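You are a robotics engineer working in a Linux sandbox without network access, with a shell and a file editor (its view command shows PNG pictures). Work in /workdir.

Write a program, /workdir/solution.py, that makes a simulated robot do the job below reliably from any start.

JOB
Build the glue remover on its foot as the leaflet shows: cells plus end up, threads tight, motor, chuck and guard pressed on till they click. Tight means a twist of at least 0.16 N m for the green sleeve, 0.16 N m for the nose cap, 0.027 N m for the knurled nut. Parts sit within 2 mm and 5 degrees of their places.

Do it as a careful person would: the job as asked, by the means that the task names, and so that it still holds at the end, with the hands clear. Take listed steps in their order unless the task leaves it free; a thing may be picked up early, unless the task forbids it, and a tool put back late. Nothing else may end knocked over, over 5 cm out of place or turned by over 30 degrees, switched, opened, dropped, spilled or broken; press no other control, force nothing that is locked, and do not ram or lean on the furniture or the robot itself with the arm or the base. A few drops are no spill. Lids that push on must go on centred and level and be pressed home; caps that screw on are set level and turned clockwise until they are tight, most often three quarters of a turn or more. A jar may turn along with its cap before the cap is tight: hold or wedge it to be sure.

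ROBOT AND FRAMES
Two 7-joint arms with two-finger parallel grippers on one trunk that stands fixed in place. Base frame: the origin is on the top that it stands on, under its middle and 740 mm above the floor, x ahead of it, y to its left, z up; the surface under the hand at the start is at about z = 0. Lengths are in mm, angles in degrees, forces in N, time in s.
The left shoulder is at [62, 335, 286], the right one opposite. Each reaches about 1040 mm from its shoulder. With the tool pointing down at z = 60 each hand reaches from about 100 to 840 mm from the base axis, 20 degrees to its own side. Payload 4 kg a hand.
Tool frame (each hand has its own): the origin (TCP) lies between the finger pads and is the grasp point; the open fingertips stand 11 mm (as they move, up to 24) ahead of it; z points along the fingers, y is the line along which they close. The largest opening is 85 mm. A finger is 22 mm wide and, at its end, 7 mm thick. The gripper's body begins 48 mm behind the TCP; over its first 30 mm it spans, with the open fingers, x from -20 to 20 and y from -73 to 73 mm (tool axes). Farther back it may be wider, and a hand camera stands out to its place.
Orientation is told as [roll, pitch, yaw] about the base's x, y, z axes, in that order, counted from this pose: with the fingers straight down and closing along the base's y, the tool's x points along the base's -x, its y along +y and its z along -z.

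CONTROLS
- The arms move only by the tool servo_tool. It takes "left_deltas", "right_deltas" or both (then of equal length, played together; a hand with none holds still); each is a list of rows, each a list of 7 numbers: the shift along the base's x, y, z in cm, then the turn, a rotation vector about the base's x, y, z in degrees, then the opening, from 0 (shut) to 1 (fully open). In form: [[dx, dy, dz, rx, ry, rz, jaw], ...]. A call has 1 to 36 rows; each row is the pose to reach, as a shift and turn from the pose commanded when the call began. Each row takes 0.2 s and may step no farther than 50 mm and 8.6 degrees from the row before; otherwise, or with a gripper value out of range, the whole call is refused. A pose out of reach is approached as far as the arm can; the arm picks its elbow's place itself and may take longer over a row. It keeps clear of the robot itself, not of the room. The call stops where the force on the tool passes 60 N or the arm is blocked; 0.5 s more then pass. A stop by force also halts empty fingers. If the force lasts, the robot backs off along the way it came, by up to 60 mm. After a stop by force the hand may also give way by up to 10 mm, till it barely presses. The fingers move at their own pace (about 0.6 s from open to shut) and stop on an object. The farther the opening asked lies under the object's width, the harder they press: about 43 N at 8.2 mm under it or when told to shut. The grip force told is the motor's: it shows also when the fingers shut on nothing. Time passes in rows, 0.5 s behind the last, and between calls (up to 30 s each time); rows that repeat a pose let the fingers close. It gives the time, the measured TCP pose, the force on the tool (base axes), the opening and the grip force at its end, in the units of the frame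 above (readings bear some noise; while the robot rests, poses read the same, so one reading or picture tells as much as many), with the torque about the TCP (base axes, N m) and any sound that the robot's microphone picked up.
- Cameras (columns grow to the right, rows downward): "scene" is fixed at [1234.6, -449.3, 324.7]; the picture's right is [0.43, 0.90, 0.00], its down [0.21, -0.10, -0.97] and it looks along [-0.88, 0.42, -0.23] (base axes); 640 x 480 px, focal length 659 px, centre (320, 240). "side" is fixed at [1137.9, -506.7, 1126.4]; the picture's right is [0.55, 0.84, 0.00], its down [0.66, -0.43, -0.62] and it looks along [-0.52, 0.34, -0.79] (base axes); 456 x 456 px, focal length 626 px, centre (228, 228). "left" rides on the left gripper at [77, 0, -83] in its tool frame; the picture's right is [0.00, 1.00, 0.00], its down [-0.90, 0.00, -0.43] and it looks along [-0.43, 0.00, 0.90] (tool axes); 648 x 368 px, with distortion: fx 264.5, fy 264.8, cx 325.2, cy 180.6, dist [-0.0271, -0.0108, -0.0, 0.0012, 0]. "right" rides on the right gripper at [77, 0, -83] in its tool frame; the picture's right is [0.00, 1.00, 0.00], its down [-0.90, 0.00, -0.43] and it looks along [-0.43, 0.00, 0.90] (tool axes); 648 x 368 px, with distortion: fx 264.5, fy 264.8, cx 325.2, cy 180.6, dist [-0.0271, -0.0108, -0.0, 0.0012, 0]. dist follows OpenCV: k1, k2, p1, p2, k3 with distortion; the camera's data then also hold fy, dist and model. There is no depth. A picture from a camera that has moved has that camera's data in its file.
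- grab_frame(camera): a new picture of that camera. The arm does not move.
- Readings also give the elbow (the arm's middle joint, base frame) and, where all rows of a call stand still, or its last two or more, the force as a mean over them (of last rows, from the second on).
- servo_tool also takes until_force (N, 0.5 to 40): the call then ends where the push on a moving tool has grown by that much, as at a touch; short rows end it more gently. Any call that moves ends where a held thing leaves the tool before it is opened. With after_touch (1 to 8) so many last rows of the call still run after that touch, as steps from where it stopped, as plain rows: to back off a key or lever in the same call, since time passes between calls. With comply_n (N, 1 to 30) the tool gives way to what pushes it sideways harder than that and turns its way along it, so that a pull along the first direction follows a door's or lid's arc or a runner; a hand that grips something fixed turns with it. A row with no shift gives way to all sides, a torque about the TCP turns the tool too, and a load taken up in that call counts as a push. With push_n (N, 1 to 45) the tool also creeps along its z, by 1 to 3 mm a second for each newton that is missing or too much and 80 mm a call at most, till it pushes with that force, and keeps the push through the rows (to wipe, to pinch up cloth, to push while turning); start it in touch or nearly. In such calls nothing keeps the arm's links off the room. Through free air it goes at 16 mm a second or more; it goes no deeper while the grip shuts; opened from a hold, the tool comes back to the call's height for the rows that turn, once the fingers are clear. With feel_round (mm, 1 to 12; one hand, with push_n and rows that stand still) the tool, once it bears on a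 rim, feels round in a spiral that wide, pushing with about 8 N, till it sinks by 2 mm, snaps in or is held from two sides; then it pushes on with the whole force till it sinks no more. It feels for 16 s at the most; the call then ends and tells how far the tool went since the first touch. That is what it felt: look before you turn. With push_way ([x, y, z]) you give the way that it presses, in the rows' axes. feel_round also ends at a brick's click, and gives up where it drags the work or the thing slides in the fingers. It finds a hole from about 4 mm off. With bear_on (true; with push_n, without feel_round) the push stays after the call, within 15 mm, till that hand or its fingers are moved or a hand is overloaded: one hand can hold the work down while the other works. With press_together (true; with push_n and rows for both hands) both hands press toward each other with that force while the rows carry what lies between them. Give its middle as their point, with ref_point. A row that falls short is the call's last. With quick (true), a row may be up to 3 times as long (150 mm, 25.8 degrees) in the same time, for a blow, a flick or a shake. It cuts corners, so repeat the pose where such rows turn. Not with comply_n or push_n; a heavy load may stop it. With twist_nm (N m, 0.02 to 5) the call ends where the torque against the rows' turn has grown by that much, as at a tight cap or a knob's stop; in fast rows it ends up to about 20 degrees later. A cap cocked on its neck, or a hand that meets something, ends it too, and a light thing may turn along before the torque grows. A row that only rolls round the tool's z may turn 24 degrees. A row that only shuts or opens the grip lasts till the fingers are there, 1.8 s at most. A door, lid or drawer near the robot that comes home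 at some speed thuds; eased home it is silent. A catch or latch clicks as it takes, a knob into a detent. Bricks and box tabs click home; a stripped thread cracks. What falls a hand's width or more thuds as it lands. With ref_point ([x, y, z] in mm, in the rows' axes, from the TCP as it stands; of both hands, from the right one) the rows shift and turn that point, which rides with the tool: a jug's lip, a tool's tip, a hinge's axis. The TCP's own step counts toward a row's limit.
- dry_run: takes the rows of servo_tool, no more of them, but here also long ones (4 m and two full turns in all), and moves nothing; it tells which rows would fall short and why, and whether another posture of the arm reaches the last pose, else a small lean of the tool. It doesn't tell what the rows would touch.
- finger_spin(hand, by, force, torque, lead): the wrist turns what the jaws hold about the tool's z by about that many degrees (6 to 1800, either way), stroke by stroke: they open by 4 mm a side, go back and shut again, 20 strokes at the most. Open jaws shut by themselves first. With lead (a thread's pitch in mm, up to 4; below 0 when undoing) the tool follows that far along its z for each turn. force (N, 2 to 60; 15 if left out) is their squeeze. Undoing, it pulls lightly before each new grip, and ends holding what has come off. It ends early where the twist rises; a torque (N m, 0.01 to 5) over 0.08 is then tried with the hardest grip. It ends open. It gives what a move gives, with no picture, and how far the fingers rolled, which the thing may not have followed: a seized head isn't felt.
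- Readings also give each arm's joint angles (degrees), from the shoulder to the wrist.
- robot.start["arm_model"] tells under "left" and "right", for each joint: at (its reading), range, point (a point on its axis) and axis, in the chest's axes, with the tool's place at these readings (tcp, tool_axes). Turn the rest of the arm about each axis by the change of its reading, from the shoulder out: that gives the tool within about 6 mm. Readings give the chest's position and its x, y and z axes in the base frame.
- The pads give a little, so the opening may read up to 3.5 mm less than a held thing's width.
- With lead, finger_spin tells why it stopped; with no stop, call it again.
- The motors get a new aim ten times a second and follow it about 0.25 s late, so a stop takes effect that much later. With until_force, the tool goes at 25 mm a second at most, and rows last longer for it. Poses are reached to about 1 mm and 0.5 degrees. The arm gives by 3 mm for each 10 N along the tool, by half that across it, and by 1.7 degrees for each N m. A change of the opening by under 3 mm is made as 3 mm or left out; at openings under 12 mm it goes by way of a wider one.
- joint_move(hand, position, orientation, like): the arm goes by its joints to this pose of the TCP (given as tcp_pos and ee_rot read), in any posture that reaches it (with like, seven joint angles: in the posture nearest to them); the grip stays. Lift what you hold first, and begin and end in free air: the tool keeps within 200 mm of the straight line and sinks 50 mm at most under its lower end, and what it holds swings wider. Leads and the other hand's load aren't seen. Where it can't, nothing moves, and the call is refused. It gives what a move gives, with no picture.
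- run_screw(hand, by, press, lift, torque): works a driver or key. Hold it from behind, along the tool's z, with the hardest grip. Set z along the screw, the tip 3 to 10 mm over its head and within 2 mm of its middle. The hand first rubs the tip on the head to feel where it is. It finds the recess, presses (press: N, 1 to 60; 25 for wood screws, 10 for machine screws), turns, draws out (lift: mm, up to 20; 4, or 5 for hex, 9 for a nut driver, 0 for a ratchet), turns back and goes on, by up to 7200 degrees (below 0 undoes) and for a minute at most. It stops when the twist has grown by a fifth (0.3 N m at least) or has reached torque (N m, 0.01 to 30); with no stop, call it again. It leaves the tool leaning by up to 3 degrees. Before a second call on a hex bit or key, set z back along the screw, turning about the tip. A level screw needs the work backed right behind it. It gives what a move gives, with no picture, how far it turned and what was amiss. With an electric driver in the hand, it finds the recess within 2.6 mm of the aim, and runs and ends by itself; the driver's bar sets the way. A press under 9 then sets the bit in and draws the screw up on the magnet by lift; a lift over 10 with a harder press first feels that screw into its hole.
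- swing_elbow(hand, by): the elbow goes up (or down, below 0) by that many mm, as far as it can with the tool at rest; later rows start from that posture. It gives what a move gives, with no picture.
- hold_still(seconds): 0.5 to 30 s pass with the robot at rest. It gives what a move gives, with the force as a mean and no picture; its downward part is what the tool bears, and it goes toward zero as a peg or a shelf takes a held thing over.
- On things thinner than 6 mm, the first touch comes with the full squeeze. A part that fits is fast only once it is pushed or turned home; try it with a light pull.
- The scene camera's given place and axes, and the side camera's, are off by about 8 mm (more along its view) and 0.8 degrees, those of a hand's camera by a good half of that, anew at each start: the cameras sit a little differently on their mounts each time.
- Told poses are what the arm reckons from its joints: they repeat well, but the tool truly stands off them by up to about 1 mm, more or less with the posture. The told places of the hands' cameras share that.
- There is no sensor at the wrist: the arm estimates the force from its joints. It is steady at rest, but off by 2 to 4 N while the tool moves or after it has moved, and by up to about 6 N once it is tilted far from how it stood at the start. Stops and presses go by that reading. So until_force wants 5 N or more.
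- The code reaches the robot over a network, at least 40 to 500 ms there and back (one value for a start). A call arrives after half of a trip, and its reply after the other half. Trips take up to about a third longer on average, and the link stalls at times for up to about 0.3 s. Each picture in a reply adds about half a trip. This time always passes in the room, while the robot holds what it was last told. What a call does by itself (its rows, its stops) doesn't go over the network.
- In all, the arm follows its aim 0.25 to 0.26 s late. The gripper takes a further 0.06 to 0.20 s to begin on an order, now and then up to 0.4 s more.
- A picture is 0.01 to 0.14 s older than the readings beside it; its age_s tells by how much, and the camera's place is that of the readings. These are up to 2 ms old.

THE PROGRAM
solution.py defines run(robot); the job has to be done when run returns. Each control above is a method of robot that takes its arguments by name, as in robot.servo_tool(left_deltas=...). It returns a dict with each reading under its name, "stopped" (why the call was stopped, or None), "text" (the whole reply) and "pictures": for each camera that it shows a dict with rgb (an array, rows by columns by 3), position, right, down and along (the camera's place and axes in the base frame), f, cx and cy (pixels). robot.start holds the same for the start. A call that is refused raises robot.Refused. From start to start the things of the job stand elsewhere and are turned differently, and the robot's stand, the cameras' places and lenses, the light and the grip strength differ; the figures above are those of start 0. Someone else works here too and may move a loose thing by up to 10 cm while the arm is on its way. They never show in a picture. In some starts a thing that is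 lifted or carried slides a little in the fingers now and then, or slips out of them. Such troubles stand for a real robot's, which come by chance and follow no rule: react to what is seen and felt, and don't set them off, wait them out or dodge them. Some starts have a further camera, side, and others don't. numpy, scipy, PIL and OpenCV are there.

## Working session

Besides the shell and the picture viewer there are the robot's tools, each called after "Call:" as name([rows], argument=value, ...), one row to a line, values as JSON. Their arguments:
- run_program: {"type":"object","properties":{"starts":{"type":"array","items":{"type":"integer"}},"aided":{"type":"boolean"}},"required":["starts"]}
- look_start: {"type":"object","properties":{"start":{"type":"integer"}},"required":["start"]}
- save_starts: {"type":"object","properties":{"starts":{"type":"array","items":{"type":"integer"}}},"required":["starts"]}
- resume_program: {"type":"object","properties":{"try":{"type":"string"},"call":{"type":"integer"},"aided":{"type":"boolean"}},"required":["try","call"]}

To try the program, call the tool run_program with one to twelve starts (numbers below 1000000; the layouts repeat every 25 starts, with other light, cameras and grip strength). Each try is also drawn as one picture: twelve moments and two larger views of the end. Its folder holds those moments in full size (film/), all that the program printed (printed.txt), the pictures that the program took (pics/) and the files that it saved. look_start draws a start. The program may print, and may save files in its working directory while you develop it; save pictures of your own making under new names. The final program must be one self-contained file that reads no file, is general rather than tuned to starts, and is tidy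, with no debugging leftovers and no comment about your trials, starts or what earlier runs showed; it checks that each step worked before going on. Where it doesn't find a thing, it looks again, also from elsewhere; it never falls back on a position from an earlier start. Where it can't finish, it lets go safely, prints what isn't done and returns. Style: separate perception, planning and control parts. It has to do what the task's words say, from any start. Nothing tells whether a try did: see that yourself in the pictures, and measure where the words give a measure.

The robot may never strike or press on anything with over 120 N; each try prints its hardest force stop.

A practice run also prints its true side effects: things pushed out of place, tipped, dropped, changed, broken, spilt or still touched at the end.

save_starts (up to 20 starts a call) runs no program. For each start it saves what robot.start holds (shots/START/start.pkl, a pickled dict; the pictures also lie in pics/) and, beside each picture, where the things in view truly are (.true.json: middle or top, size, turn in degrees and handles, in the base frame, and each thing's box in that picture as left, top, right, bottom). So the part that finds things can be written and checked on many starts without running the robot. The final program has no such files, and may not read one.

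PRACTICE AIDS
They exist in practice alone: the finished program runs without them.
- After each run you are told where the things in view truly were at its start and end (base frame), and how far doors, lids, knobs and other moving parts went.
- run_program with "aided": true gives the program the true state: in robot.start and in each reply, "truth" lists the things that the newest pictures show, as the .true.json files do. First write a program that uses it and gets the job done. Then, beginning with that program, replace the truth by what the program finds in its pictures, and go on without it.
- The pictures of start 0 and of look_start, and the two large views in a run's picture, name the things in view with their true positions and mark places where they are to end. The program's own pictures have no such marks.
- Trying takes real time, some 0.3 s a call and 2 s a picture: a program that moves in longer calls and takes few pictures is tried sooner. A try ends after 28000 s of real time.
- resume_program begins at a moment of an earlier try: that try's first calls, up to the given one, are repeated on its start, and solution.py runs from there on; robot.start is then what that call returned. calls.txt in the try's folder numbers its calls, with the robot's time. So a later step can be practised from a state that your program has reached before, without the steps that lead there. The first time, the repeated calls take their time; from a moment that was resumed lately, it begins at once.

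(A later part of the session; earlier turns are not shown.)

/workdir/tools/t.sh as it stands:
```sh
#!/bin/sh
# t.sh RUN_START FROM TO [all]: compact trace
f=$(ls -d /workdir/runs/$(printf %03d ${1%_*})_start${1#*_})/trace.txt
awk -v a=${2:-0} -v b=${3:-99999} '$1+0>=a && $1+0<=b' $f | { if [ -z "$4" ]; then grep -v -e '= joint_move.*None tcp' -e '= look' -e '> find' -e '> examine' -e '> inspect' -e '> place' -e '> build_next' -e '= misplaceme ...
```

Call:
run_program(starts=[136,137,138,139,140,141,142,143,144,145,146,147])

```text
start 136: the program ran to its end; ended at 2262 s after 836 calls; force stops 0; side effects: none; picture: runs/059_start136/film.png
truly, at the start (base frame, mm): purple cell middle [320.0, -50.0, 18.0], turned -79.0 degrees; purple cell middle [219.0, -190.0, 18.0], turned -114.0 degrees; contact bridge middle [454.0, -132.0, 8.0], turned 110.0 degrees; round board middle [506.0, -47.0, 27.0], turned 1.0 degrees; motor cup middle [228.0, -2.0, 8.0], turned -6.0 degrees; steel rod middle [666.0, -42.0, 28.0], turned 1.0 degrees; silver motor middle [359.0, -92.0, 14.0], turned 1.0 degrees; green sleeve middle [314.0, -209.0, 23.0], turned -4.0 degrees; nose cap middle [507.0, -242.0, 10.0], turned 21.0 degrees; brass chuck middle [751.0, -34.0, 6.0], turned -48.0 degrees; knurled nut middle [360.0, 35.0, 6.0], turned 11.0 degrees; rod guard middle [742.0, -101.0, 10.0], turned -176.0 degrees; leaflet middle [415.0, 225.0, 133.0], turned 19.0 degrees; parts block middle [581.0, -45.0, 13.0], turned 1.0 degrees
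truly, at the end (base frame, mm): purple cell middle [409.0, -35.0, 36.0], turned -77.0 degrees; purple cell middle [391.0, -35.0, 36.0], turned 80.0 degrees; contact bridge middle [404.0, -121.0, 8.0], turned 93.0 degrees; round board middle [408.0, -83.0, 8.0], turned 21.0 degrees; motor cup middle [360.0, -149.0, 20.0], turned -99.0 degrees; silver motor middle [381.0, -167.0, 15.0], turned -55.0 degrees; green sleeve middle [400.0, -35.0, 61.0], turned 64.0 degrees; nose cap middle [400.0, -35.0, 104.0], turned 27.0 degrees; brass chuck middle [314.0, -11.0, 7.0], turned -114.0 degrees; knurled nut middle [325.0, -15.0, 7.0], turned 69.0 degrees; rod guard middle [742.0, -101.0, 10.0], turned -176.0 degrees
[87] Setback: the right arm was stopped on its way: stopped (right hand): the held thing left the tool; the commanded pose is now the measured one
[88] While putting a part away: the first cell slipped out of the fingers
[374] Setback: the green sleeve slipped out of the fingers
[506] Setback: the brass chuck doesn't sit right
[705] Setback: the knurled nut isn't screwed down tight
[717] Setback: the knurled nut is fastened but out of line
[726] Setback: the knurled nut is fastened but out of line
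[735] Setback: the knurled nut is fastened but out of line
[744] Setback: the knurled nut is fastened but out of line
[753] Setback: the knurled nut is fastened but out of line
[762] Setback: the knurled nut is fastened but out of line
[771] Setback: the knurled nut is fastened but out of line
[780] Setback: the knurled nut is fastened but out of line
[789] Setback: the knurled nut is fastened but out of line
[798] Setback: the knurled nut is fastened but out of line
[807] Setback: the knurled nut is fastened but out of line
[816] Setback: the knurled nut is fastened but out of line
[825] Setback: the knurled nut is fastened but out of line
[834] Setback: the knurled nut is fastened but out of line
[834] Giving up: too many setbacks
[836] Not built: knurled nut, rod guard
clock 2262 calls 836 cpu 367

start 137: the program ran to its end; ended at 1580 s after 628 calls; force stops 0; side effects: none; picture: runs/059_start137/film.png
truly, at the start (base frame, mm): purple cell middle [274.0, 46.0, 18.0], turned -103.0 degrees; purple cell middle [282.0, 121.0, 18.0], turned 146.0 degrees; contact bridge middle [390.0, 125.0, 8.0], turned -29.0 degrees; round board middle [591.0, -203.0, 27.0], turned 30.0 degrees; motor cup middle [375.0, -74.0, 8.0], turned -138.0 degrees; steel rod middle [730.0, -123.0, 28.0], turned 30.0 degrees; silver motor middle [425.0, 15.0, 14.0], turned -93.0 degrees; green sleeve middle [282.0, -134.0, 23.0], turned -36.0 degrees; nose cap middle [416.0, -170.0, 10.0], turned 116.0 degrees; brass chuck middle [605.0, -247.0, 6.0], turned -141.0 degrees; knurled nut middle [739.0, 81.0, 6.0], turned 129.0 degrees; rod guard middle [600.0, -4.0, 10.0], turned -164.0 degrees; leaflet middle [455.0, 317.0, 133.0], turned 3.0 degrees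; parts block middle [656.0, -165.0, 13.0], turned 30.0 degrees
truly, at the end (base frame, mm): purple cell middle [490.0, -35.0, 36.0], turned -115.0 degrees; purple cell middle [510.0, -35.0, 36.0], turned 107.0 degrees; contact bridge middle [500.0, -35.0, 57.0], turned 0.0 degrees; round board middle [500.0, -35.0, 59.0], turned 1.0 degrees; motor cup middle [500.0, -35.0, 66.0], turned -178.0 degrees; silver motor middle [500.0, -35.0, 95.0], turned -85.0 degrees; green sleeve middle [500.0, -35.0, 61.0], turned -119.0 degrees; nose cap middle [500.0, -35.0, 104.0], turned 97.0 degrees; brass chuck middle [500.0, -35.0, 126.0], turned 102.0 degrees; knurled nut middle [500.0, -35.0, 136.0], turned 64.0 degrees; rod guard middle [500.0, -35.0, 145.0], turned -150.0 degrees
[628] The glue remover is built.
clock 1580 calls 628 cpu 179

start 138: the program ran to its end; ended at 1812 s after 659 calls; force stops 0; side effects: none; picture: runs/059_start138/film.png
truly, at the start (base frame, mm): purple cell middle [477.0, 24.0, 18.0], turned -143.0 degrees; purple cell middle [341.0, -25.0, 18.0], turned -139.0 degrees; contact bridge middle [332.0, -203.0, 8.0], turned -151.0 degrees; round board middle [644.0, -70.0, 27.0], turned 5.0 degrees; motor cup middle [106.0, 4.0, 8.0], turned 46.0 degrees; steel rod middle [803.0, -56.0, 28.0], turned 5.0 degrees; silver motor middle [619.0, 55.0, 14.0], turned -151.0 degrees; green sleeve middle [374.0, 63.0, 23.0], turned 151.0 degrees; nose cap middle [682.0, -206.0, 10.0], turned 87.0 degrees; brass chuck middle [462.0, -115.0, 6.0], turned 57.0 degrees; knurled nut middle [543.0, -53.0, 20.0], turned 92.0 degrees; rod guard middle [706.0, 35.0, 10.0], turned 39.0 degrees; leaflet middle [459.0, 281.0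, 133.0], turned -6.0 degrees; parts block middle [718.0, -64.0, 13.0], turned 5.0 degrees
truly, at the end (base frame, mm): purple cell middle [510.0, -35.0, 36.0], turned 153.0 degrees; purple cell middle [490.0, -35.0, 36.0], turned -156.0 degrees; contact bridge middle [500.0, -35.0, 57.0], turned -180.0 degrees; round board middle [500.0, -34.0, 59.0], turned 2.0 degrees; motor cup middle [500.0, -35.0, 66.0], turned 2.0 degrees; silver motor middle [500.0, -35.0, 95.0], turned -66.0 degrees; green sleeve middle [500.0, -35.0, 61.0], turned -59.0 degrees; nose cap middle [500.0, -35.0, 104.0], turned 110.0 degrees; brass chuck middle [500.0, -35.0, 126.0], turned -130.0 degrees; knurled nut middle [500.0, -35.0, 136.0], turned 69.0 degrees; rod guard middle [500.0, -35.0, 145.0], turned 90.0 degrees
[659] The glue remover is built.
clock 1812 calls 659 cpu 235

start 139: the program ran to its end; ended at 1843 s after 667 calls; force stops 0; side effects: none; picture: runs/059_start139/film.png
truly, at the start (base frame, mm): purple cell middle [410.0, -31.0, 18.0], turned -153.0 degrees; purple cell middle [143.0, -78.0, 18.0], turned -68.0 degrees; contact bridge middle [222.0, 2.0, 8.0], turned -49.0 degrees; round board middle [621.0, -92.0, 27.0], turned -10.0 degrees; motor cup middle [443.0, 116.0, 8.0], turned -101.0 degrees; steel rod middle [779.0, -118.0, 28.0], turned -10.0 degrees; silver motor middle [536.0, -223.0, 14.0], turned -75.0 degrees; green sleeve middle [535.0, 52.0, 23.0], turned -80.0 degrees; nose cap middle [530.0, -129.0, 10.0], turned 79.0 degrees; brass chuck middle [426.0, 40.0, 6.0], turned -35.0 degrees; knurled nut middle [432.0, -88.0, 6.0], turned 79.0 degrees; rod guard middle [642.0, 36.0, 10.0], turned -90.0 degrees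; leaflet middle [492.0, 296.0, 133.0], turned 1.0 degrees; parts block middle [695.0, -104.0, 13.0], turned -10.0 degrees
truly, at the end (base frame, mm): purple cell middle [510.0, -35.0, 36.0], turned -139.0 degrees; purple cell middle [490.0, -35.0, 36.0], turned -94.0 degrees; contact bridge middle [500.0, -35.0, 57.0], turned 0.0 degrees; round board middle [500.0, -34.0, 59.0], turned 1.0 degrees; motor cup middle [500.0, -35.0, 66.0], turned -178.0 degrees; silver motor middle [500.0, -35.0, 95.0], turned 150.0 degrees; green sleeve middle [500.0, -35.0, 61.0], turned -179.0 degrees; nose cap middle [500.0, -35.0, 104.0], turned 94.0 degrees; brass chuck middle [500.0, -35.0, 126.0], turned 169.0 degrees; knurled nut middle [500.0, -35.0, 136.0], turned 19.0 degrees; rod guard middle [500.0, -35.0, 145.0], turned -148.0 degrees
[175] Setback: the fingers shut to 0.0 mm on the round board
[440] Setback: the right arm was stopped on its way: stopped (right hand): the held thing left the tool; the commanded pose is now the measured one
[441] While putting a part away: the brass chuck slipped out of the fingers
[667] The glue remover is built.
clock 1843 calls 667 cpu 195

start 140: the program ran to its end; ended at 3603 s after 1240 calls; force stops 0; side effects: none; picture: runs/059_start140/film.png
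truly, at the start (base frame, mm): purple cell middle [559.0, -28.0, 18.0], turned -101.0 degrees; purple cell middle [837.0, -28.0, 18.0], turned -89.0 degrees; contact bridge middle [788.0, -7.0, 8.0], turned 176.0 degrees; round board middle [490.0, 75.0, 27.0], turned -180.0 degrees; motor cup middle [573.0, 155.0, 8.0], turned 23.0 degrees; steel rod middle [330.0, 74.0, 28.0], turned -180.0 degrees; silver motor middle [621.0, -34.0, 14.0], turned -38.0 degrees; green sleeve middle [942.0, 145.0, 23.0], turned 164.0 degrees; nose cap middle [398.0, -12.0, 10.0], turned -35.0 degrees; brass chuck middle [459.0, -50.0, 6.0], turned -4.0 degrees; knurled nut middle [573.0, 81.0, 7.0], turned -1.0 degrees; rod guard middle [555.0, 258.0, 10.0], turned -68.0 degrees; leaflet middle [580.0, -211.0, 133.0], turned 180.0 degrees; parts block middle [415.0, 75.0, 13.0], turned -180.0 degrees
truly, at the end (base frame, mm): purple cell middle [590.0, 35.0, 36.0], turned -79.0 degrees; purple cell middle [609.0, 35.0, 36.0], turned -96.0 degrees; contact bridge middle [600.0, 35.0, 57.0], turned 180.0 degrees; round board middle [600.0, 35.0, 59.0], turned 0.0 degrees; motor cup middle [600.0, 35.0, 66.0], turned 0.0 degrees; silver motor middle [600.0, 35.0, 95.0], turned 157.0 degrees; green sleeve middle [600.0, 35.0, 61.0], turned -150.0 degrees; nose cap middle [600.0, 35.0, 104.0], turned 14.0 degrees; brass chuck middle [600.0, 35.0, 126.0], turned 143.0 degrees; knurled nut middle [600.0, 35.0, 136.0], turned -55.0 degrees; rod guard middle [600.0, 35.0, 145.0], turned 58.0 degrees
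[77] Setback: the fingers shut to 14.4 mm on the knurled nut
[93] Setback: the fingers shut to 0.0 mm on the knurled nut
[620] Setback: there is no way to take hold of the knurled nut
[632] Setback: there is no way to take hold of the knurled nut
[656] Setback: there is no way to take hold of the knurled nut
[791] No picture of one place: the left arm finds no way there
[838] Setback: the knurled nut is nowhere to be seen
[876] Setback: there is no way to take hold of the knurled nut
[899] Setback: there is no way to take hold of the knurled nut
[916] Setback: there is no way to take hold of the knurled nut
[1048] No picture of one place: the left arm finds no way there
[1073] Setback: the knurled nut is nowhere to be seen
[1240] The glue remover is built.
clock 3603 calls 1240 cpu 877

start 141: the program ran to its end; ended at 1799 s after 668 calls; force stops 0; side effects: none; picture: runs/059_start141/film.png
truly, at the start (base frame, mm): purple cell middle [495.0, -125.0, 18.0], turned -62.0 degrees; purple cell middle [394.0, 130.0, 18.0], turned 180.0 degrees; contact bridge middle [185.0, -167.0, 8.0], turned 98.0 degrees; round board middle [606.0, -152.0, 27.0], turned 20.0 degrees; motor cup middle [291.0, -136.0, 8.0], turned 169.0 degrees; steel rod middle [756.0, -98.0, 28.0], turned 20.0 degrees; silver motor middle [361.0, -75.0, 14.0], turned 22.0 degrees; green sleeve middle [330.0, 28.0, 23.0], turned -167.0 degrees; nose cap middle [724.0, 69.0, 10.0], turned 30.0 degrees; brass chuck middle [817.0, -12.0, 6.0], turned -94.0 degrees; knurled nut middle [590.0, 80.0, 6.0], turned 166.0 degrees; rod guard middle [600.0, -5.0, 10.0], turned -23.0 degrees; leaflet middle [503.0, 295.0, 133.0], turned -4.0 degrees; parts block middle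 [676.0, -127.0, 13.0], turned 20.0 degrees
truly, at the end (base frame, mm): purple cell middle [510.0, -35.0, 36.0], turned -34.0 degrees; purple cell middle [490.0, -35.0, 36.0], turned 178.0 degrees; contact bridge middle [500.0, -35.0, 57.0], turned 3.0 degrees; round board middle [500.0, -34.0, 59.0], turned 4.0 degrees; motor cup middle [500.0, -35.0, 66.0], turned -175.0 degrees; silver motor middle [500.0, -35.0, 95.0], turned -15.0 degrees; green sleeve middle [500.0, -35.0, 61.0], turned -89.0 degrees; nose cap middle [500.0, -35.0, 104.0], turned 69.0 degrees; brass chuck middle [500.0, -35.0, 126.0], turned -137.0 degrees; knurled nut middle [500.0, -35.0, 136.0], turned 137.0 degrees; rod guard middle [500.0, -35.0, 145.0], turned 71.0 degrees
[209] Setback: the right arm was stopped on its way: stopped (right hand): the held thing left the tool; the commanded pose is now the measured one
[210] While putting a part away: the motor slipped out of the fingers
[295] Setback: the green sleeve slipped out of the fingers
[668] The glue remover is built.
clock 1799 calls 668 cpu 206

start 142: the program ran to its end; ended at 1816 s after 652 calls; force stops 0; side effects: none; picture: runs/059_start142/film.png
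truly, at the start (base frame, mm): purple cell middle [208.0, 100.0, 18.0], turned -40.0 degrees; purple cell middle [457.0, 114.0, 18.0], turned -133.0 degrees; contact bridge middle [413.0, -9.0, 8.0], turned -137.0 degrees; round board middle [205.0, -120.0, 27.0], turned -84.0 degrees; motor cup middle [36.0, 175.0, 8.0], turned -90.0 degrees; steel rod middle [223.0, -279.0, 28.0], turned -84.0 degrees; silver motor middle [119.0, 85.0, 14.0], turned 72.0 degrees; green sleeve middle [214.0, 212.0, 23.0], turned -173.0 degrees; nose cap middle [349.0, 232.0, 10.0], turned 83.0 degrees; brass chuck middle [299.0, 129.0, 6.0], turned 138.0 degrees; knurled nut middle [312.0, 33.0, 6.0], turned 158.0 degrees; rod guard middle [371.0, -362.0, 10.0], turned 121.0 degrees; leaflet middle [611.0, 81.0, 133.0], turned -92.0 degrees; parts block middle [213.0, -195.0, 13.0], turned -84.0 degrees
truly, at the end (base frame, mm): purple cell middle [265.0, -9.0, 36.0], turned -50.0 degrees; purple cell middle [265.0, 10.0, 36.0], turned -124.0 degrees; contact bridge middle [265.0, 0.0, 57.0], turned -89.0 degrees; round board middle [266.0, 0.0, 59.0], turned 92.0 degrees; motor cup middle [265.0, 0.0, 66.0], turned -91.0 degrees; steel rod middle [265.0, 0.0, 149.0], turned -131.0 degrees; silver motor middle [265.0, 0.0, 95.0], turned -38.0 degrees; green sleeve middle [265.0, 0.0, 61.0], turned -29.0 degrees; nose cap middle [265.0, 0.0, 104.0], turned 110.0 degrees; brass chuck middle [265.0, 0.0, 126.0], turned -100.0 degrees; knurled nut middle [265.0, 0.0, 136.0], turned 134.0 degrees; rod guard middle [265.0, 0.0, 145.0], turned -120.0 degrees
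[652] The glue remover is built.
clock 1816 calls 652 cpu 177

start 143: the program ran to its end; ended at 1827 s after 699 calls; force stops 0; side effects: none; picture: runs/059_start143/film.png
truly, at the start (base frame, mm): purple cell middle [404.0, 207.0, 18.0], turned 30.0 degrees; purple cell middle [191.0, 342.0, 18.0], turned -94.0 degrees; contact bridge middle [457.0, 340.0, 8.0], turned -178.0 degrees; round board middle [262.0, 38.0, 27.0], turned -92.0 degrees; motor cup middle [284.0, 530.0, 8.0], turned -43.0 degrees; steel rod middle [259.0, -122.0, 28.0], turned -92.0 degrees; silver motor middle [427.0, -27.0, 14.0], turned 85.0 degrees; green sleeve middle [438.0, 103.0, 23.0], turned -114.0 degrees; nose cap middle [183.0, 168.0, 10.0], turned 142.0 degrees; brass chuck middle [215.0, -184.0, 6.0], turned -70.0 degrees; knurled nut middle [201.0, 50.0, 6.0], turned 140.0 degrees; rod guard middle [434.0, -110.0, 10.0], turned 142.0 degrees; leaflet middle [619.0, 252.0, 133.0], turned -92.0 degrees; parts block middle [260.0, -37.0, 13.0], turned -92.0 degrees
truly, at the end (base frame, mm): purple cell middle [315.0, 140.0, 36.0], turned 28.0 degrees; purple cell middle [315.0, 159.0, 36.0], turned -102.0 degrees; contact bridge middle [315.0, 150.0, 57.0], turned -89.0 degrees; round board middle [315.0, 150.0, 59.0], turned -89.0 degrees; motor cup middle [314.0, 150.0, 66.0], turned -89.0 degrees; steel rod middle [314.0, 150.0, 149.0], turned -100.0 degrees; silver motor middle [314.0, 150.0, 95.0], turned -29.0 degrees; green sleeve middle [315.0, 150.0, 61.0], turned -89.0 degrees; nose cap middle [315.0, 150.0, 104.0], turned 157.0 degrees; brass chuck middle [314.0, 150.0, 126.0], turned -136.0 degrees; knurled nut middle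 [314.0, 150.0, 136.0], turned 63.0 degrees; rod guard middle [315.0, 150.0, 145.0], turned -150.0 degrees
[268] Setback: the motor is no longer where it was
[699] The glue remover is built.
clock 1827 calls 699 cpu 199

start 144: the program ran to its end; ended at 1935 s after 806 calls; force stops 0; side effects: none; picture: runs/059_start144/film.png
truly, at the start (base frame, mm): purple cell middle [436.0, -122.0, 18.0], turned -60.0 degrees; purple cell middle [278.0, -17.0, 18.0], turned -2.0 degrees; contact bridge middle [287.0, 205.0, 8.0], turned -151.0 degrees; round board middle [511.0, -235.0, 27.0], turned 31.0 degrees; motor cup middle [363.0, -134.0, 8.0], turned 30.0 degrees; steel rod middle [647.0, -151.0, 28.0], turned 31.0 degrees; silver motor middle [459.0, 34.0, 14.0], turned 78.0 degrees; green sleeve middle [146.0, -54.0, 23.0], turned 54.0 degrees; nose cap middle [414.0, -43.0, 10.0], turned 71.0 degrees; brass chuck middle [473.0, -100.0, 6.0], turned -42.0 degrees; knurled nut middle [711.0, -164.0, 6.0], turned 19.0 degrees; rod guard middle [547.0, 56.0, 10.0], turned -38.0 degrees; leaflet middle [599.0, 283.0, 133.0], turned 10.0 degrees; parts block middle [575.0, -196.0, 13.0], turned 31.0 degrees
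truly, at the end (base frame, mm): purple cell middle [510.0, -35.0, 36.0], turned -41.0 degrees; purple cell middle [490.0, -35.0, 36.0], turned -15.0 degrees; contact bridge middle [500.0, -35.0, 57.0], turned 179.0 degrees; round board middle [500.0, -35.0, 59.0], turned 0.0 degrees; motor cup middle [500.0, -34.0, 66.0], turned -1.0 degrees; silver motor middle [500.0, -34.0, 95.0], turned 13.0 degrees; green sleeve middle [500.0, -35.0, 61.0], turned 151.0 degrees; nose cap middle [500.0, -35.0, 104.0], turned 71.0 degrees; brass chuck middle [500.0, -34.0, 126.0], turned 71.0 degrees; knurled nut middle [500.0, -34.0, 136.0], turned -17.0 degrees; rod guard middle [500.0, -35.0, 145.0], turned 66.0 degrees
[207] Setback: the hand was stopped on its way down: stopped in row 1 (right hand): the held thing left the tool; the commanded pose is now the measured one
[208] While putting a part away: the round board slipped out of the fingers
[806] The glue remover is built.
clock 1935 calls 806 cpu 244

start 145: the program ran to its end; ended at 1751 s after 648 calls; force stops 0; side effects: none; picture: runs/059_start145/film.png
truly, at the start (base frame, mm): purple cell middle [625.0, -233.0, 18.0], turned -119.0 degrees; purple cell middle [497.0, 75.0, 18.0], turned 35.0 degrees; contact bridge middle [446.0, -137.0, 8.0], turned -67.0 degrees; round board middle [590.0, -67.0, 27.0], turned -1.0 degrees; motor cup middle [291.0, -7.0, 8.0], turned 15.0 degrees; steel rod middle [750.0, -69.0, 28.0], turned -1.0 degrees; silver motor middle [550.0, -186.0, 14.0], turned -110.0 degrees; green sleeve middle [236.0, 110.0, 23.0], turned 71.0 degrees; nose cap middle [331.0, 61.0, 10.0], turned -87.0 degrees; brass chuck middle [809.0, 80.0, 6.0], turned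 -5.0 degrees; knurled nut middle [537.0, 50.0, 6.0], turned -90.0 degrees; rod guard middle [846.0, 88.0, 10.0], turned -35.0 degrees; leaflet middle [440.0, 305.0, 133.0], turned 5.0 degrees; parts block middle [665.0, -68.0, 13.0], turned -1.0 degrees
truly, at the end (base frame, mm): purple cell middle [509.0, -35.0, 36.0], turned -58.0 degrees; purple cell middle [490.0, -35.0, 36.0], turned 25.0 degrees; contact bridge middle [500.0, -35.0, 57.0], turned 0.0 degrees; round board middle [500.0, -35.0, 59.0], turned 1.0 degrees; motor cup middle [500.0, -34.0, 66.0], turned 0.0 degrees; silver motor middle [500.0, -34.0, 95.0], turned -97.0 degrees; green sleeve middle [500.0, -35.0, 61.0], turned -60.0 degrees; nose cap middle [500.0, -35.0, 104.0], turned -112.0 degrees; brass chuck middle [500.0, -34.0, 126.0], turned 18.0 degrees; knurled nut middle [500.0, -34.0, 136.0], turned -179.0 degrees; rod guard middle [500.0, -35.0, 145.0], turned 39.0 degrees
[407] Setback: the brass chuck doesn't sit right
[648] The glue remover is built.
clock 1750 calls 648 cpu 185

start 146: the program ran to its end; ended at 1652 s after 634 calls; force stops 0; side effects: none; picture: runs/059_start146/film.png
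truly, at the start (base frame, mm): purple cell middle [267.0, -34.0, 18.0], turned -112.0 degrees; purple cell middle [97.0, 103.0, 18.0], turned 122.0 degrees; contact bridge middle [369.0, -187.0, 8.0], turned -147.0 degrees; round board middle [501.0, -110.0, 27.0], turned 5.0 degrees; motor cup middle [197.0, -151.0, 8.0], turned 177.0 degrees; steel rod middle [660.0, -96.0, 28.0], turned 5.0 degrees; silver motor middle [324.0, 0.0, 14.0], turned 92.0 degrees; green sleeve middle [235.0, 102.0, 23.0], turned 43.0 degrees; nose cap middle [597.0, -16.0, 10.0], turned -5.0 degrees; brass chuck middle [665.0, -3.0, 6.0], turned -26.0 degrees; knurled nut middle [477.0, 30.0, 6.0], turned -12.0 degrees; rod guard middle [708.0, -202.0, 10.0], turned -139.0 degrees; parts block middle [576.0, -104.0, 13.0], turned 5.0 degrees; leaflet middle [418.0, 321.0, 133.0], turned -2.0 degrees
truly, at the end (base frame, mm): purple cell middle [391.0, -35.0, 36.0], turned -134.0 degrees; purple cell middle [410.0, -35.0, 36.0], turned 47.0 degrees; contact bridge middle [400.0, -35.0, 57.0], turned 180.0 degrees; round board middle [400.0, -35.0, 59.0], turned 0.0 degrees; motor cup middle [400.0, -35.0, 66.0], turned -179.0 degrees; silver motor middle [400.0, -35.0, 95.0], turned -42.0 degrees; green sleeve middle [400.0, -35.0, 61.0], turned 121.0 degrees; nose cap middle [400.0, -35.0, 104.0], turned 32.0 degrees; brass chuck middle [400.0, -35.0, 126.0], turned -76.0 degrees; knurled nut middle [400.0, -35.0, 136.0], turned -10.0 degrees; rod guard middle [400.0, -35.0, 145.0], turned -150.0 degrees
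[634] The glue remover is built.
clock 1652 calls 634 cpu 193

start 147: the program ran to its end; ended at 1640 s after 590 calls; force stops 0; side effects: none; picture: runs/059_start147/film.png
truly, at the start (base frame, mm): purple cell middle [687.0, 77.0, 18.0], turned 6.0 degrees; purple cell middle [940.0, -154.0, 18.0], turned 6.0 degrees; contact bridge middle [728.0, 183.0, 8.0], turned 133.0 degrees; round board middle [491.0, 76.0, 27.0], turned -159.0 degrees; motor cup middle [800.0, -69.0, 8.0], turned -121.0 degrees; steel rod middle [343.0, 17.0, 28.0], turned -159.0 degrees; silver motor middle [408.0, -70.0, 14.0], turned 60.0 degrees; green sleeve middle [631.0, 154.0, 23.0], turned -93.0 degrees; nose cap middle [343.0, 205.0, 10.0], turned -44.0 degrees; brass chuck middle [724.0, -70.0, 6.0], turned -170.0 degrees; knurled nut middle [453.0, 148.0, 6.0], turned -24.0 degrees; rod guard middle [627.0, -61.0, 10.0], turned 23.0 degrees; leaflet middle [570.0, -302.0, 133.0], turned -175.0 degrees; parts block middle [422.0, 49.0, 13.0], turned -159.0 degrees
truly, at the end (base frame, mm): purple cell middle [610.0, 35.0, 36.0], turned 2.0 degrees; purple cell middle [590.0, 35.0, 36.0], turned 11.0 degrees; contact bridge middle [600.0, 35.0, 57.0], turned 180.0 degrees; round board middle [601.0, 35.0, 59.0], turned -180.0 degrees; motor cup middle [600.0, 34.0, 66.0], turned -179.0 degrees; silver motor middle [600.0, 34.0, 95.0], turned 143.0 degrees; green sleeve middle [600.0, 35.0, 61.0], turned 92.0 degrees; nose cap middle [600.0, 35.0, 104.0], turned -88.0 degrees; brass chuck middle [600.0, 34.0, 126.0], turned 33.0 degrees; knurled nut middle [600.0, 34.0, 136.0], turned -6.0 degrees; rod guard middle [600.0, 35.0, 145.0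], turned -108.0 degrees
[590] The glue remover is built.
clock 1640 calls 590 cpu 179
```

```bash
cd /workdir && tools/t.sh 59_136 340 470 | cut -c1-230 | head -150
```

```text
 340 702 = play([4],uf=9) tcp(401.3,-36.5,174.7) F[-0.1,-0.5,2.0] w45.2 
 340 702 > _feel_in((400.6,-35.2,27.1)/up/y120.1)
 341 705 = play([12],uf=6) tcp(400.9,-36.3,126.9) F[0.7,-0.4,0.4] w45.2 
 342 706 = play([2]) tcp(401.9,-36.1,127.0) F[0.0,0.9,1.0] w45.2 
 343 707 = play([2]) tcp(401.9,-36.1,127.0) F[0.0,0.9,1.0] w45.2 
 344 708 = play([2]) tcp(401.9,-36.1,127.0) F[0.0,0.9,1.1] w45.2 
 345 713 = play([30],uf=6) -> TOUCH24 tcp(401.1,-36.9,85.2) F[1.6,1.1,0.8] w45.2 
 346 715 = play([6],push_n=9.10) tcp(401.2,-37.0,85.1) F[1.1,-0.9,9.2] w45.2 
 347 720 = play([6],push_n=10.10,feel_round=2.50) -> stopped in row 6 (right hand): it sank and bears again,or is held from two sides; the commanded pose is now the measured one tcp(402.0,-36.5,81.1) F[0.8,-0.1
 348 722 = play([14],uf=6) -> TOUCH4 tcp(402.0,-36.5,81.1) F[0.6,-0.2,-0.6] w45.2 
 349 724 = play([6],push_n=9.10) tcp(402.0,-36.5,81.1) F[-0.1,-1.6,8.2] w45.2 
 350 730 = play([6],push_n=10.10,feel_round=2.50) -> stopped in row 6 (right hand): it sank and bears again,or is held from two sides; the commanded pose is now the measured one tcp(402.0,-36.5,81.1) F[1.1,0.3,
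 351 737 = play([33]) tcp(402.3,-36.4,178.9) F[1.4,0.7,-3.1] w45.2 
 351 737 < _feel_in -> False 
 352 738 = play([3]) tcp(401.4,-35.1,193.4) F[2.8,1.3,0.5] w45.2 
 353 738 = fit_held(green sleeve,(-37.0,-0.3,30.8)/ax[0.788,0.002,-0.615]/y-0.1) -> (-38.6,-0.1,33.1)/ax[0.787,-0.004,-0.617]/y-0.1 
 354 740 = play([4],uf=9) tcp(401.1,-36.3,177.4) F[1.8,0.6,-0.9] w45.2 
 354 740 > _feel_in((399.5,-34.8,27.1)/up/y120.1)
 355 741 = play([2]) tcp(399.6,-36.4,177.5) F[1.5,0.8,-0.1] w45.2 
 356 742 = play([2]) tcp(401.2,-37.4,177.4) F[0.9,0.8,0.2] w45.2 
 357 743 = play([2]) tcp(400.9,-36.5,177.3) F[1.0,0.5,0.9] w45.2 
 358 746 = play([12],uf=6) tcp(400.7,-36.9,130.4) F[0.7,1.8,0.7] w45.2 
 359 752 = play([31],uf=6) -> TOUCH26 tcp(401.9,-36.2,81.7) F[3.7,0.4,-1.7] w45.2 
 360 754 = play([6],push_n=8.70) tcp(401.5,-36.1,81.7) F[4.3,-0.3,8.2] w45.2 
 361 770 = play([6],push_n=9.70,feel_round=2.50) tcp(403.0,-36.2,81.7) F[-6.9,-2.3,8.5] w45.2 
 362 778 = play([34]) tcp(409.0,-37.2,178.4) F[1.9,1.0,0.2] w45.2 
 362 778 < _feel_in -> False 
 363 779 = play([3]) tcp(407.0,-37.2,192.4) F[1.0,0.5,-0.1] w45.2 
 364 779 = fit_held(green sleeve,(-38.6,-0.1,33.1)/ax[0.787,-0.004,-0.617]/y-0.1) -> (-38.6,-0.1,33.1)/ax[0.787,-0.004,-0.617]/y-0.1 
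 365 781 = play([4],uf=9) tcp(406.8,-37.5,173.7) F[1.8,1.5,1.1] w45.2 
 365 781 > _feel_in((399.7,-33.9,27.0)/up/y120.1)
 366 782 = play([2]) tcp(401.6,-35.2,174.5) F[3.2,0.6,2.3] w45.2 
 367 783 = play([2]) tcp(400.4,-35.3,174.3) F[3.1,1.1,1.0] w45.2 
 368 784 = play([2]) tcp(399.9,-35.7,174.1) F[1.7,0.8,0.9] w45.2 
 369 787 = play([12],uf=6) tcp(400.0,-35.4,130.0) F[-0.8,-0.3,1.0] w45.2 
 370 793 = play([31],uf=6) -> TOUCH27 tcp(401.7,-36.3,81.5) F[2.9,2.6,2.1] w45.2 
 371 794 = play([6],push_n=9.00) tcp(401.7,-36.2,81.5) F[3.6,0.4,8.7] w45.2 
 372 811 = play([6],push_n=10.00,feel_round=2.50) tcp(401.5,-36.3,81.3) F[8.7,2.6,7.8] w45.2 
 373 816 = play([34]) -> stopped in row 21 (right hand): the held thing left the tool; the commanded pose is now the measured one tcp(399.7,-36.9,137.8) F[1.1,-0.9,2.3] w0.0 
 373 816 < _feel_in -> False 
 374 817 = play([3],0) tcp(399.7,-36.9,137.8) F[0.8,-1.0,2.2] w0.0 
 374 817 PRINT Setback: the green sleeve slipped out of the fingers
 374 817 > recover()
 375 818 = play([3]) tcp(399.7,-37.7,173.4) F[1.3,-0.9,-1.0] w0.0 
 375 818 ===== green sleeve
 375 818 > review()
 375 818 > verify(green sleeve)
 375 818 > sits(green sleeve,27,3.70)
 376 821 = play([3],85.00) tcp(399.5,-37.6,172.9) F[1.3,-1.0,-1.1] w85.1 
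 382 832 = measure(green sleeve,[2],[22.0,24.5,27.0,29.5,32.0]) -> (0.61,(400.3,-33.9,27.4)/ax[0.003,-0.002,1.0]/y0.1) 
 382 832 < inspect -> True (0.0,0.2,27.1)/ax[0.003,-0.002,1.0]/y0.0 [3.3s]
 382 832 < sits -> True [3.3s]
 382 832 < verify -> True [3.3s]
 382 832 > screw(green sleeve)
 382 832 > _stand_over(green sleeve,64.00,46.10,58.10,90)
 382 832 = plan_stand([12],64.99,[2],90) -> (8,[40.81,26.72,0.0,96.93,0.01,56.35,19.17]) 
 385 838 = play([3],58.10) tcp(400.8,-34.2,177.8) F[2.0,0.3,0.6] w58.3 
 387 842 = play([13],uf=9) tcp(400.3,-33.9,117.1) F[1.6,-1.3,1.9] w58.3 
 387 842 < _stand_over -> (400.5,-34.0,112.4)/ax[0.0,0.0,-1.0]/y60.0 
 388 843 = play([3],uf=8) tcp(400.4,-34.1,112.1) F[2.1,-0.7,3.1] w58.3 
 389 879 = spin(540,[5]) -> (540.00,False) tcp(400.0,-34.5,109.7) F[2.4,-1.7,1.3] w68.0 
 390 933 = spin(540,[5]) -> (501.00,True) tcp(400.3,-34.1,107.9) F[1.8,0.2,0.5] w68.8 
 391 945 = spin(540,[5]) -> (1.00,True) tcp(400.4,-34.5,108.1) F[1.3,-0.1,-0.3] w68.0 
 392 947 = play([5]) tcp(400.4,-34.6,138.6) F[1.4,-1.0,0.4] w68.0 
 392 947 < screw -> True 
 392 947 > sits(green sleeve,22,2.60)
 393 949 = play([3]) tcp(399.8,-34.4,173.4) F[1.3,-2.0,0.4] w68.0 
 398 958 = measure(green sleeve,[2],[22.0,24.5,27.0,29.5,32.0]) -> (0.67,(400.1,-34.0,22.3)/ax[-0.001,0.003,1.0]/y0.1) 
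 398 958 < inspect -> True (-0.1,0.2,21.9)/ax[-0.001,0.003,1.0]/y0.0 [3.6s]
 398 958 < sits -> True [3.6s]
 398 958 ===== nose cap
 402 970 = search(nose cap,[2],(508.3,-242.2,0.3)/up/y0.1,0.33) -> 0.67 (508.1,-241.6,0.3)/up/y0.1 
 402 970 = identify(nose cap,[2],(508.1,-241.6,0.3)/up/y0.1) -> (0.67,(508.1,-241.5,0.3)/up/y-95.9,0.41) 
 402 970 < examine -> True (508.1,-241.5,0.3)/up/y-95.9 [1.8s]
 402 970 = plan_toward_seat(nose cap,[2],0.60,True) True 
 402 970 > take(nose cap,Carry(1.27 right w48.0 open[62.0,62.0] grasp(0.0,0.0,23.4)/ax[0.0,0.0,-1.0]/y-150.0 goal(400.2,-34.2,98.8)/up/y-89.9 above[11,36,0,102,0,42,103] over[41,24,0,93,0,64,79]))
 404 974 = play([3],62.00) tcp(508.7,-242.2,83.8) F[2.4,-2.7,1.9] w61.9 
 405 976 = play([8],uf=9) tcp(508.0,-242.0,45.5) F[0.2,-0.1,0.4] w61.9 
 407 979 = play([8],uf=7) tcp(507.7,-241.3,23.4) F[4.0,-1.0,2.7] w61.9 
 408 980 = play([3],0) tcp(507.6,-241.4,23.4) F[3.7,-1.1,2.8] w48.5 
 409 980 = fit_gripped(nose cap,(507.8,-241.4,0.3)/up/y-95.9,[0]) -> (0.2,-0.4,23.1)/ax[0.001,-0.001,-1.0]/y-150.0 
 410 982 = play([4]) tcp(507.7,-241.4,31.5) F[4.6,-2.1,1.3] w48.5 
 411 983 = play([5]) tcp(507.5,-241.9,83.8) F[1.3,-1.9,1.2] w48.5 
 411 983 < take held (0.2,-0.4,23.1)/ax[0.001,-0.001,-1.0]/y-150.0 planned (0.0,0.0,23.4)/ax[0.0,0.0,-1.0]/y-150.0 
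 411 983 > insert()
 413 988 = play([8]) tcp(400.0,-34.7,167.6) F[3.4,-1.5,1.5] w48.5 
 414 988 = fit_held(nose cap,(0.2,-0.4,23.1)/ax[0.001,-0.001,-1.0]/y-150.0) -> (0.2,-0.4,23.1)/ax[0.001,-0.001,-1.0]/y-150.0 
 415 990 = play([4],uf=9) tcp(400.1,-34.2,149.5) F[2.9,-1.0,1.3] w48.5 
 415 990 > _feel_in((399.8,-34.0,98.5)/up/y-89.9)
 416 992 = play([6],uf=6) tcp(400.1,-33.9,128.1) F[2.0,-0.4,1.1] w48.5 
 417 995 = play([15],uf=6) -> TOUCH11 tcp(400.2,-34.1,122.6) F[1.9,-1.3,1.2] w48.5 
 418 996 = play([6],push_n=9.10) tcp(400.2,-34.0,122.5) F[0.1,-2.9,9.2] w48.5 
 418 996 < _feel_in -> True 
 419 998 = play([3],62.00) tcp(400.2,-34.1,122.6) F[1.9,-1.2,1.0] w62.3 
 420 1000 = play([5]) tcp(400.4,-33.3,148.8) F[0.9,-1.9,1.4] w62.3 
 420 1000 > sits(nose cap,98.50,2.00)
 421 1002 = play([3]) tcp(400.4,-34.4,183.1) F[2.3,-0.6,1.4] w61.9 
 425 1008 = measure(nose cap,[2],[94.0,96.5,99.0,101.5]) -> (0.64,(400.1,-34.1,99.1)/ax[-0.003,-0.002,1.0]/y0.1) 
 425 1008 < inspect -> True (-0.1,0.1,98.8)/ax[-0.003,-0.002,1.0]/y-0.0 [2.0s]
 425 1008 < sits -> True [2.0s]
 425 1008 > screw(nose cap)
 425 1008 > _stand_over(nose cap,2.00,48.00,60.00,90)
 425 1008 = plan_stand([12],55.82,[2],90) -> (7,[40.84,26.69,0.01,96.98,0.0,56.33,-10.86]) 
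 428 1014 = play([3],60.00) tcp(400.8,-34.5,177.6) F[2.2,-0.7,1.1] w59.3 
 430 1017 = play([11],uf=9) tcp(400.3,-34.3,126.6) F[1.7,0.4,1.4] w59.3 
 430 1017 < _stand_over -> (400.1,-34.4,121.7)/ax[0.0,0.0,-1.0]/y30.0 
 431 1018 = play([3],uf=8) tcp(400.2,-34.1,121.3) F[1.8,-2.2,1.7] w59.3 
 432 1055 = spin(540,[5]) -> (540.00,False) tcp(400.1,-34.7,120.4) F[0.5,-2.5,1.0] w71.2 
 433 1101 = spin(540,[5]) -> (540.00,False) tcp(400.6,-33.8,118.5) F[2.6,-0.6,-0.9] w71.2 
 434 1123 = spin(540,[5]) -> (2.00,True) tcp(400.8,-33.9,118.6) F[3.0,-1.0,2.8] w71.2 
 435 1135 = spin(540,[5]) -> (1.00,True) tcp(400.8,-34.0,118.8) F[0.5,-1.9,2.0] w71.6 
 436 1137 = play([6]) tcp(400.5,-34.4,148.9) F[1.4,0.1,-0.8] w71.6 
 436 1137 < screw -> True 
 436 1137 > sits(nose cap,94,2.60)
 437 1138 = play([3]) tcp(400.4,-34.6,183.8) F[0.5,-1.5,1.3] w71.6 
 441 1145 = measure(nose cap,[2],[94.0,96.5,99.0,101.5]) -> (0.64,(399.9,-33.7,95.3)/ax[0.003,-0.004,1.0]/y0.1) 
 441 1145 < inspect -> True (-0.4,0.4,95.0)/ax[0.003,-0.004,1.0]/y0.0 [2.1s]
 441 1145 < sits -> True [2.1s]
 441 1145 ===== brass chuck
 448 1167 = search(brass chuck,[2],(743.1,-25.4,6.1)/ax[0.669,-0.743,-0.0]/y130.4,0.33) -> 0.62 (742.8,-25.1,6.1)/ax[0.681,-0.733,-0.0]/y131.2 
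 448 1167 = identify(brass chuck,[2],(742.8,-25.1,6.1)/ax[0.681,-0.733,-0.0]/y131.2) -> (0.62,(742.8,-25.1,6.1)/ax[0.681,-0.733,-0.0]/y132.5,0.34) 
 448 1167 < examine -> True (742.8,-25.1,6.1)/ax[0.681,-0.733,-0.0]/y132.5 [3.9s]
 448 1167 = plan_toward_seat(brass chuck,[2],0.60,True) False [19.2s]
 448 1167 > take(brass chuck,Carry(3.85 right w11.5 open[25.5,25.5] grasp(-22.1,0.0,2.2)/ax[0.914,-0.0,0.407]/y180.0 goal(550.7,-271.9,6.0)/ax[-0.0,-1.0,0.0]/y-0.0 above[33,74,0,22,24,81,-84] over[19,44,-1,89,2
 451 1195 = play([3],25.50) tcp(745.3,-26.9,88.3) F[1.4,1.6,1.2] w25.6 
 452 1198 = play([8],uf=9) tcp(744.0,-27.2,49.4) F[2.1,-1.4,3.2] w25.6 
 454 1200 = play([8],uf=7) tcp(744.5,-26.8,28.1) F[1.3,-0.2,1.1] w25.6 
 455 1202 = play([3],0) tcp(744.5,-26.8,28.1) F[1.3,-0.3,1.3] w12.0 
 456 1202 = fit_gripped(brass chuck,(743.2,-24.9,6.0)/ax[0.681,-0.732,-0.0]/y132.6,[3]) -> (-10.7,-0.2,19.2)/ax[0.915,-0.0,0.404]/y-179.8 
 457 1203 = play([4]) tcp(744.8,-26.6,36.3) F[2.1,-1.8,1.0] w12.0 
 458 1205 = play([5]) tcp(744.7,-26.6,88.2) F[1.3,-0.5,-0.1] w12.0 
 458 1205 < take held (-10.7,-0.2,19.2)/ax[0.915,-0.0,0.404]/y-179.8 planned (-11.0,0.0,19.3)/ax[0.914,0.0,0.407]/y-180.0 
 458 1205 > set_down((550.7,-271.9,6.0)/ax[-0.0,-1.0,0.0]/y-0.0,[19.43,44.4,-1.23,88.85,27.54,58.73,-127.36],25.50)
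 460 1208 = fit_held(brass chuck,(-10.7,-0.2,19.2)/ax[0.915,-0.0,0.404]/y-179.8) -> (-10.7,-0.2,19.2)/ax[0.915,-0.0,0.404]/y-179.8 
 461 1212 = play([12],uf=9) tcp(550.6,-273.3,32.7) F[0.2,-1.2,2.9] w12.0 
 462 1214 = play([13],uf=5) -> TOUCH9 tcp(550.6,-273.6,27.9) F[1.8,-2.4,2.5] w12.0 
 463 1216 = play([3],25.50) tcp(550.7,-273.6,27.9) F[2.0,-2.4,2.1] w26.0 
 464 1217 = play([5]) tcp(550.4,-273.4,58.1) F[2.2,-2.3,0.3] w26.0 
 465 1219 = play([3],85.00) tcp(550.4,-273.5,57.8) F[2.2,-2.4,0.3] w85.1 
 470 1227 = search(brass chuck,[2],(550.7,-271.7,6.0)/ax[-0.0,-1.0,0.0]/y-0.0,0.33) -> 0.59 (553.1,-271.9,6.0)/ax[-0.007,-1.0,-0.0]/y88.2 
 470 1227 = identify(brass chuck,[2],(553.1,-271.9,6.0)/ax[-0.007,-1.0,-0.0]/y88.2) -> (0.59,(553.1,-271.9,6.0)/ax[-0.007,-1.0,-0.0]/y89.6,0.30) 
 470 1227 < examine -> True (553.1,-271.9,6.0)/ax[-0.007,-1.0,-0.0]/y89.6 [1.8s]
 470 1227 = plan_toward_seat(brass chuck,[2],0.60,False) True 
 470 1227 > take(brass chuck,Carry(3.87 right w11.5 open[25.5,25.5] grasp(-20.3,-0.0,13.0)/ax[1.0,0.0,-0.0]/y0.0 goal(400.7,-34.9,115.3)/up/y90.1 above[5,39,0,94,0,47,-95] over[-6,63,0,123,96,-89,6]))
```

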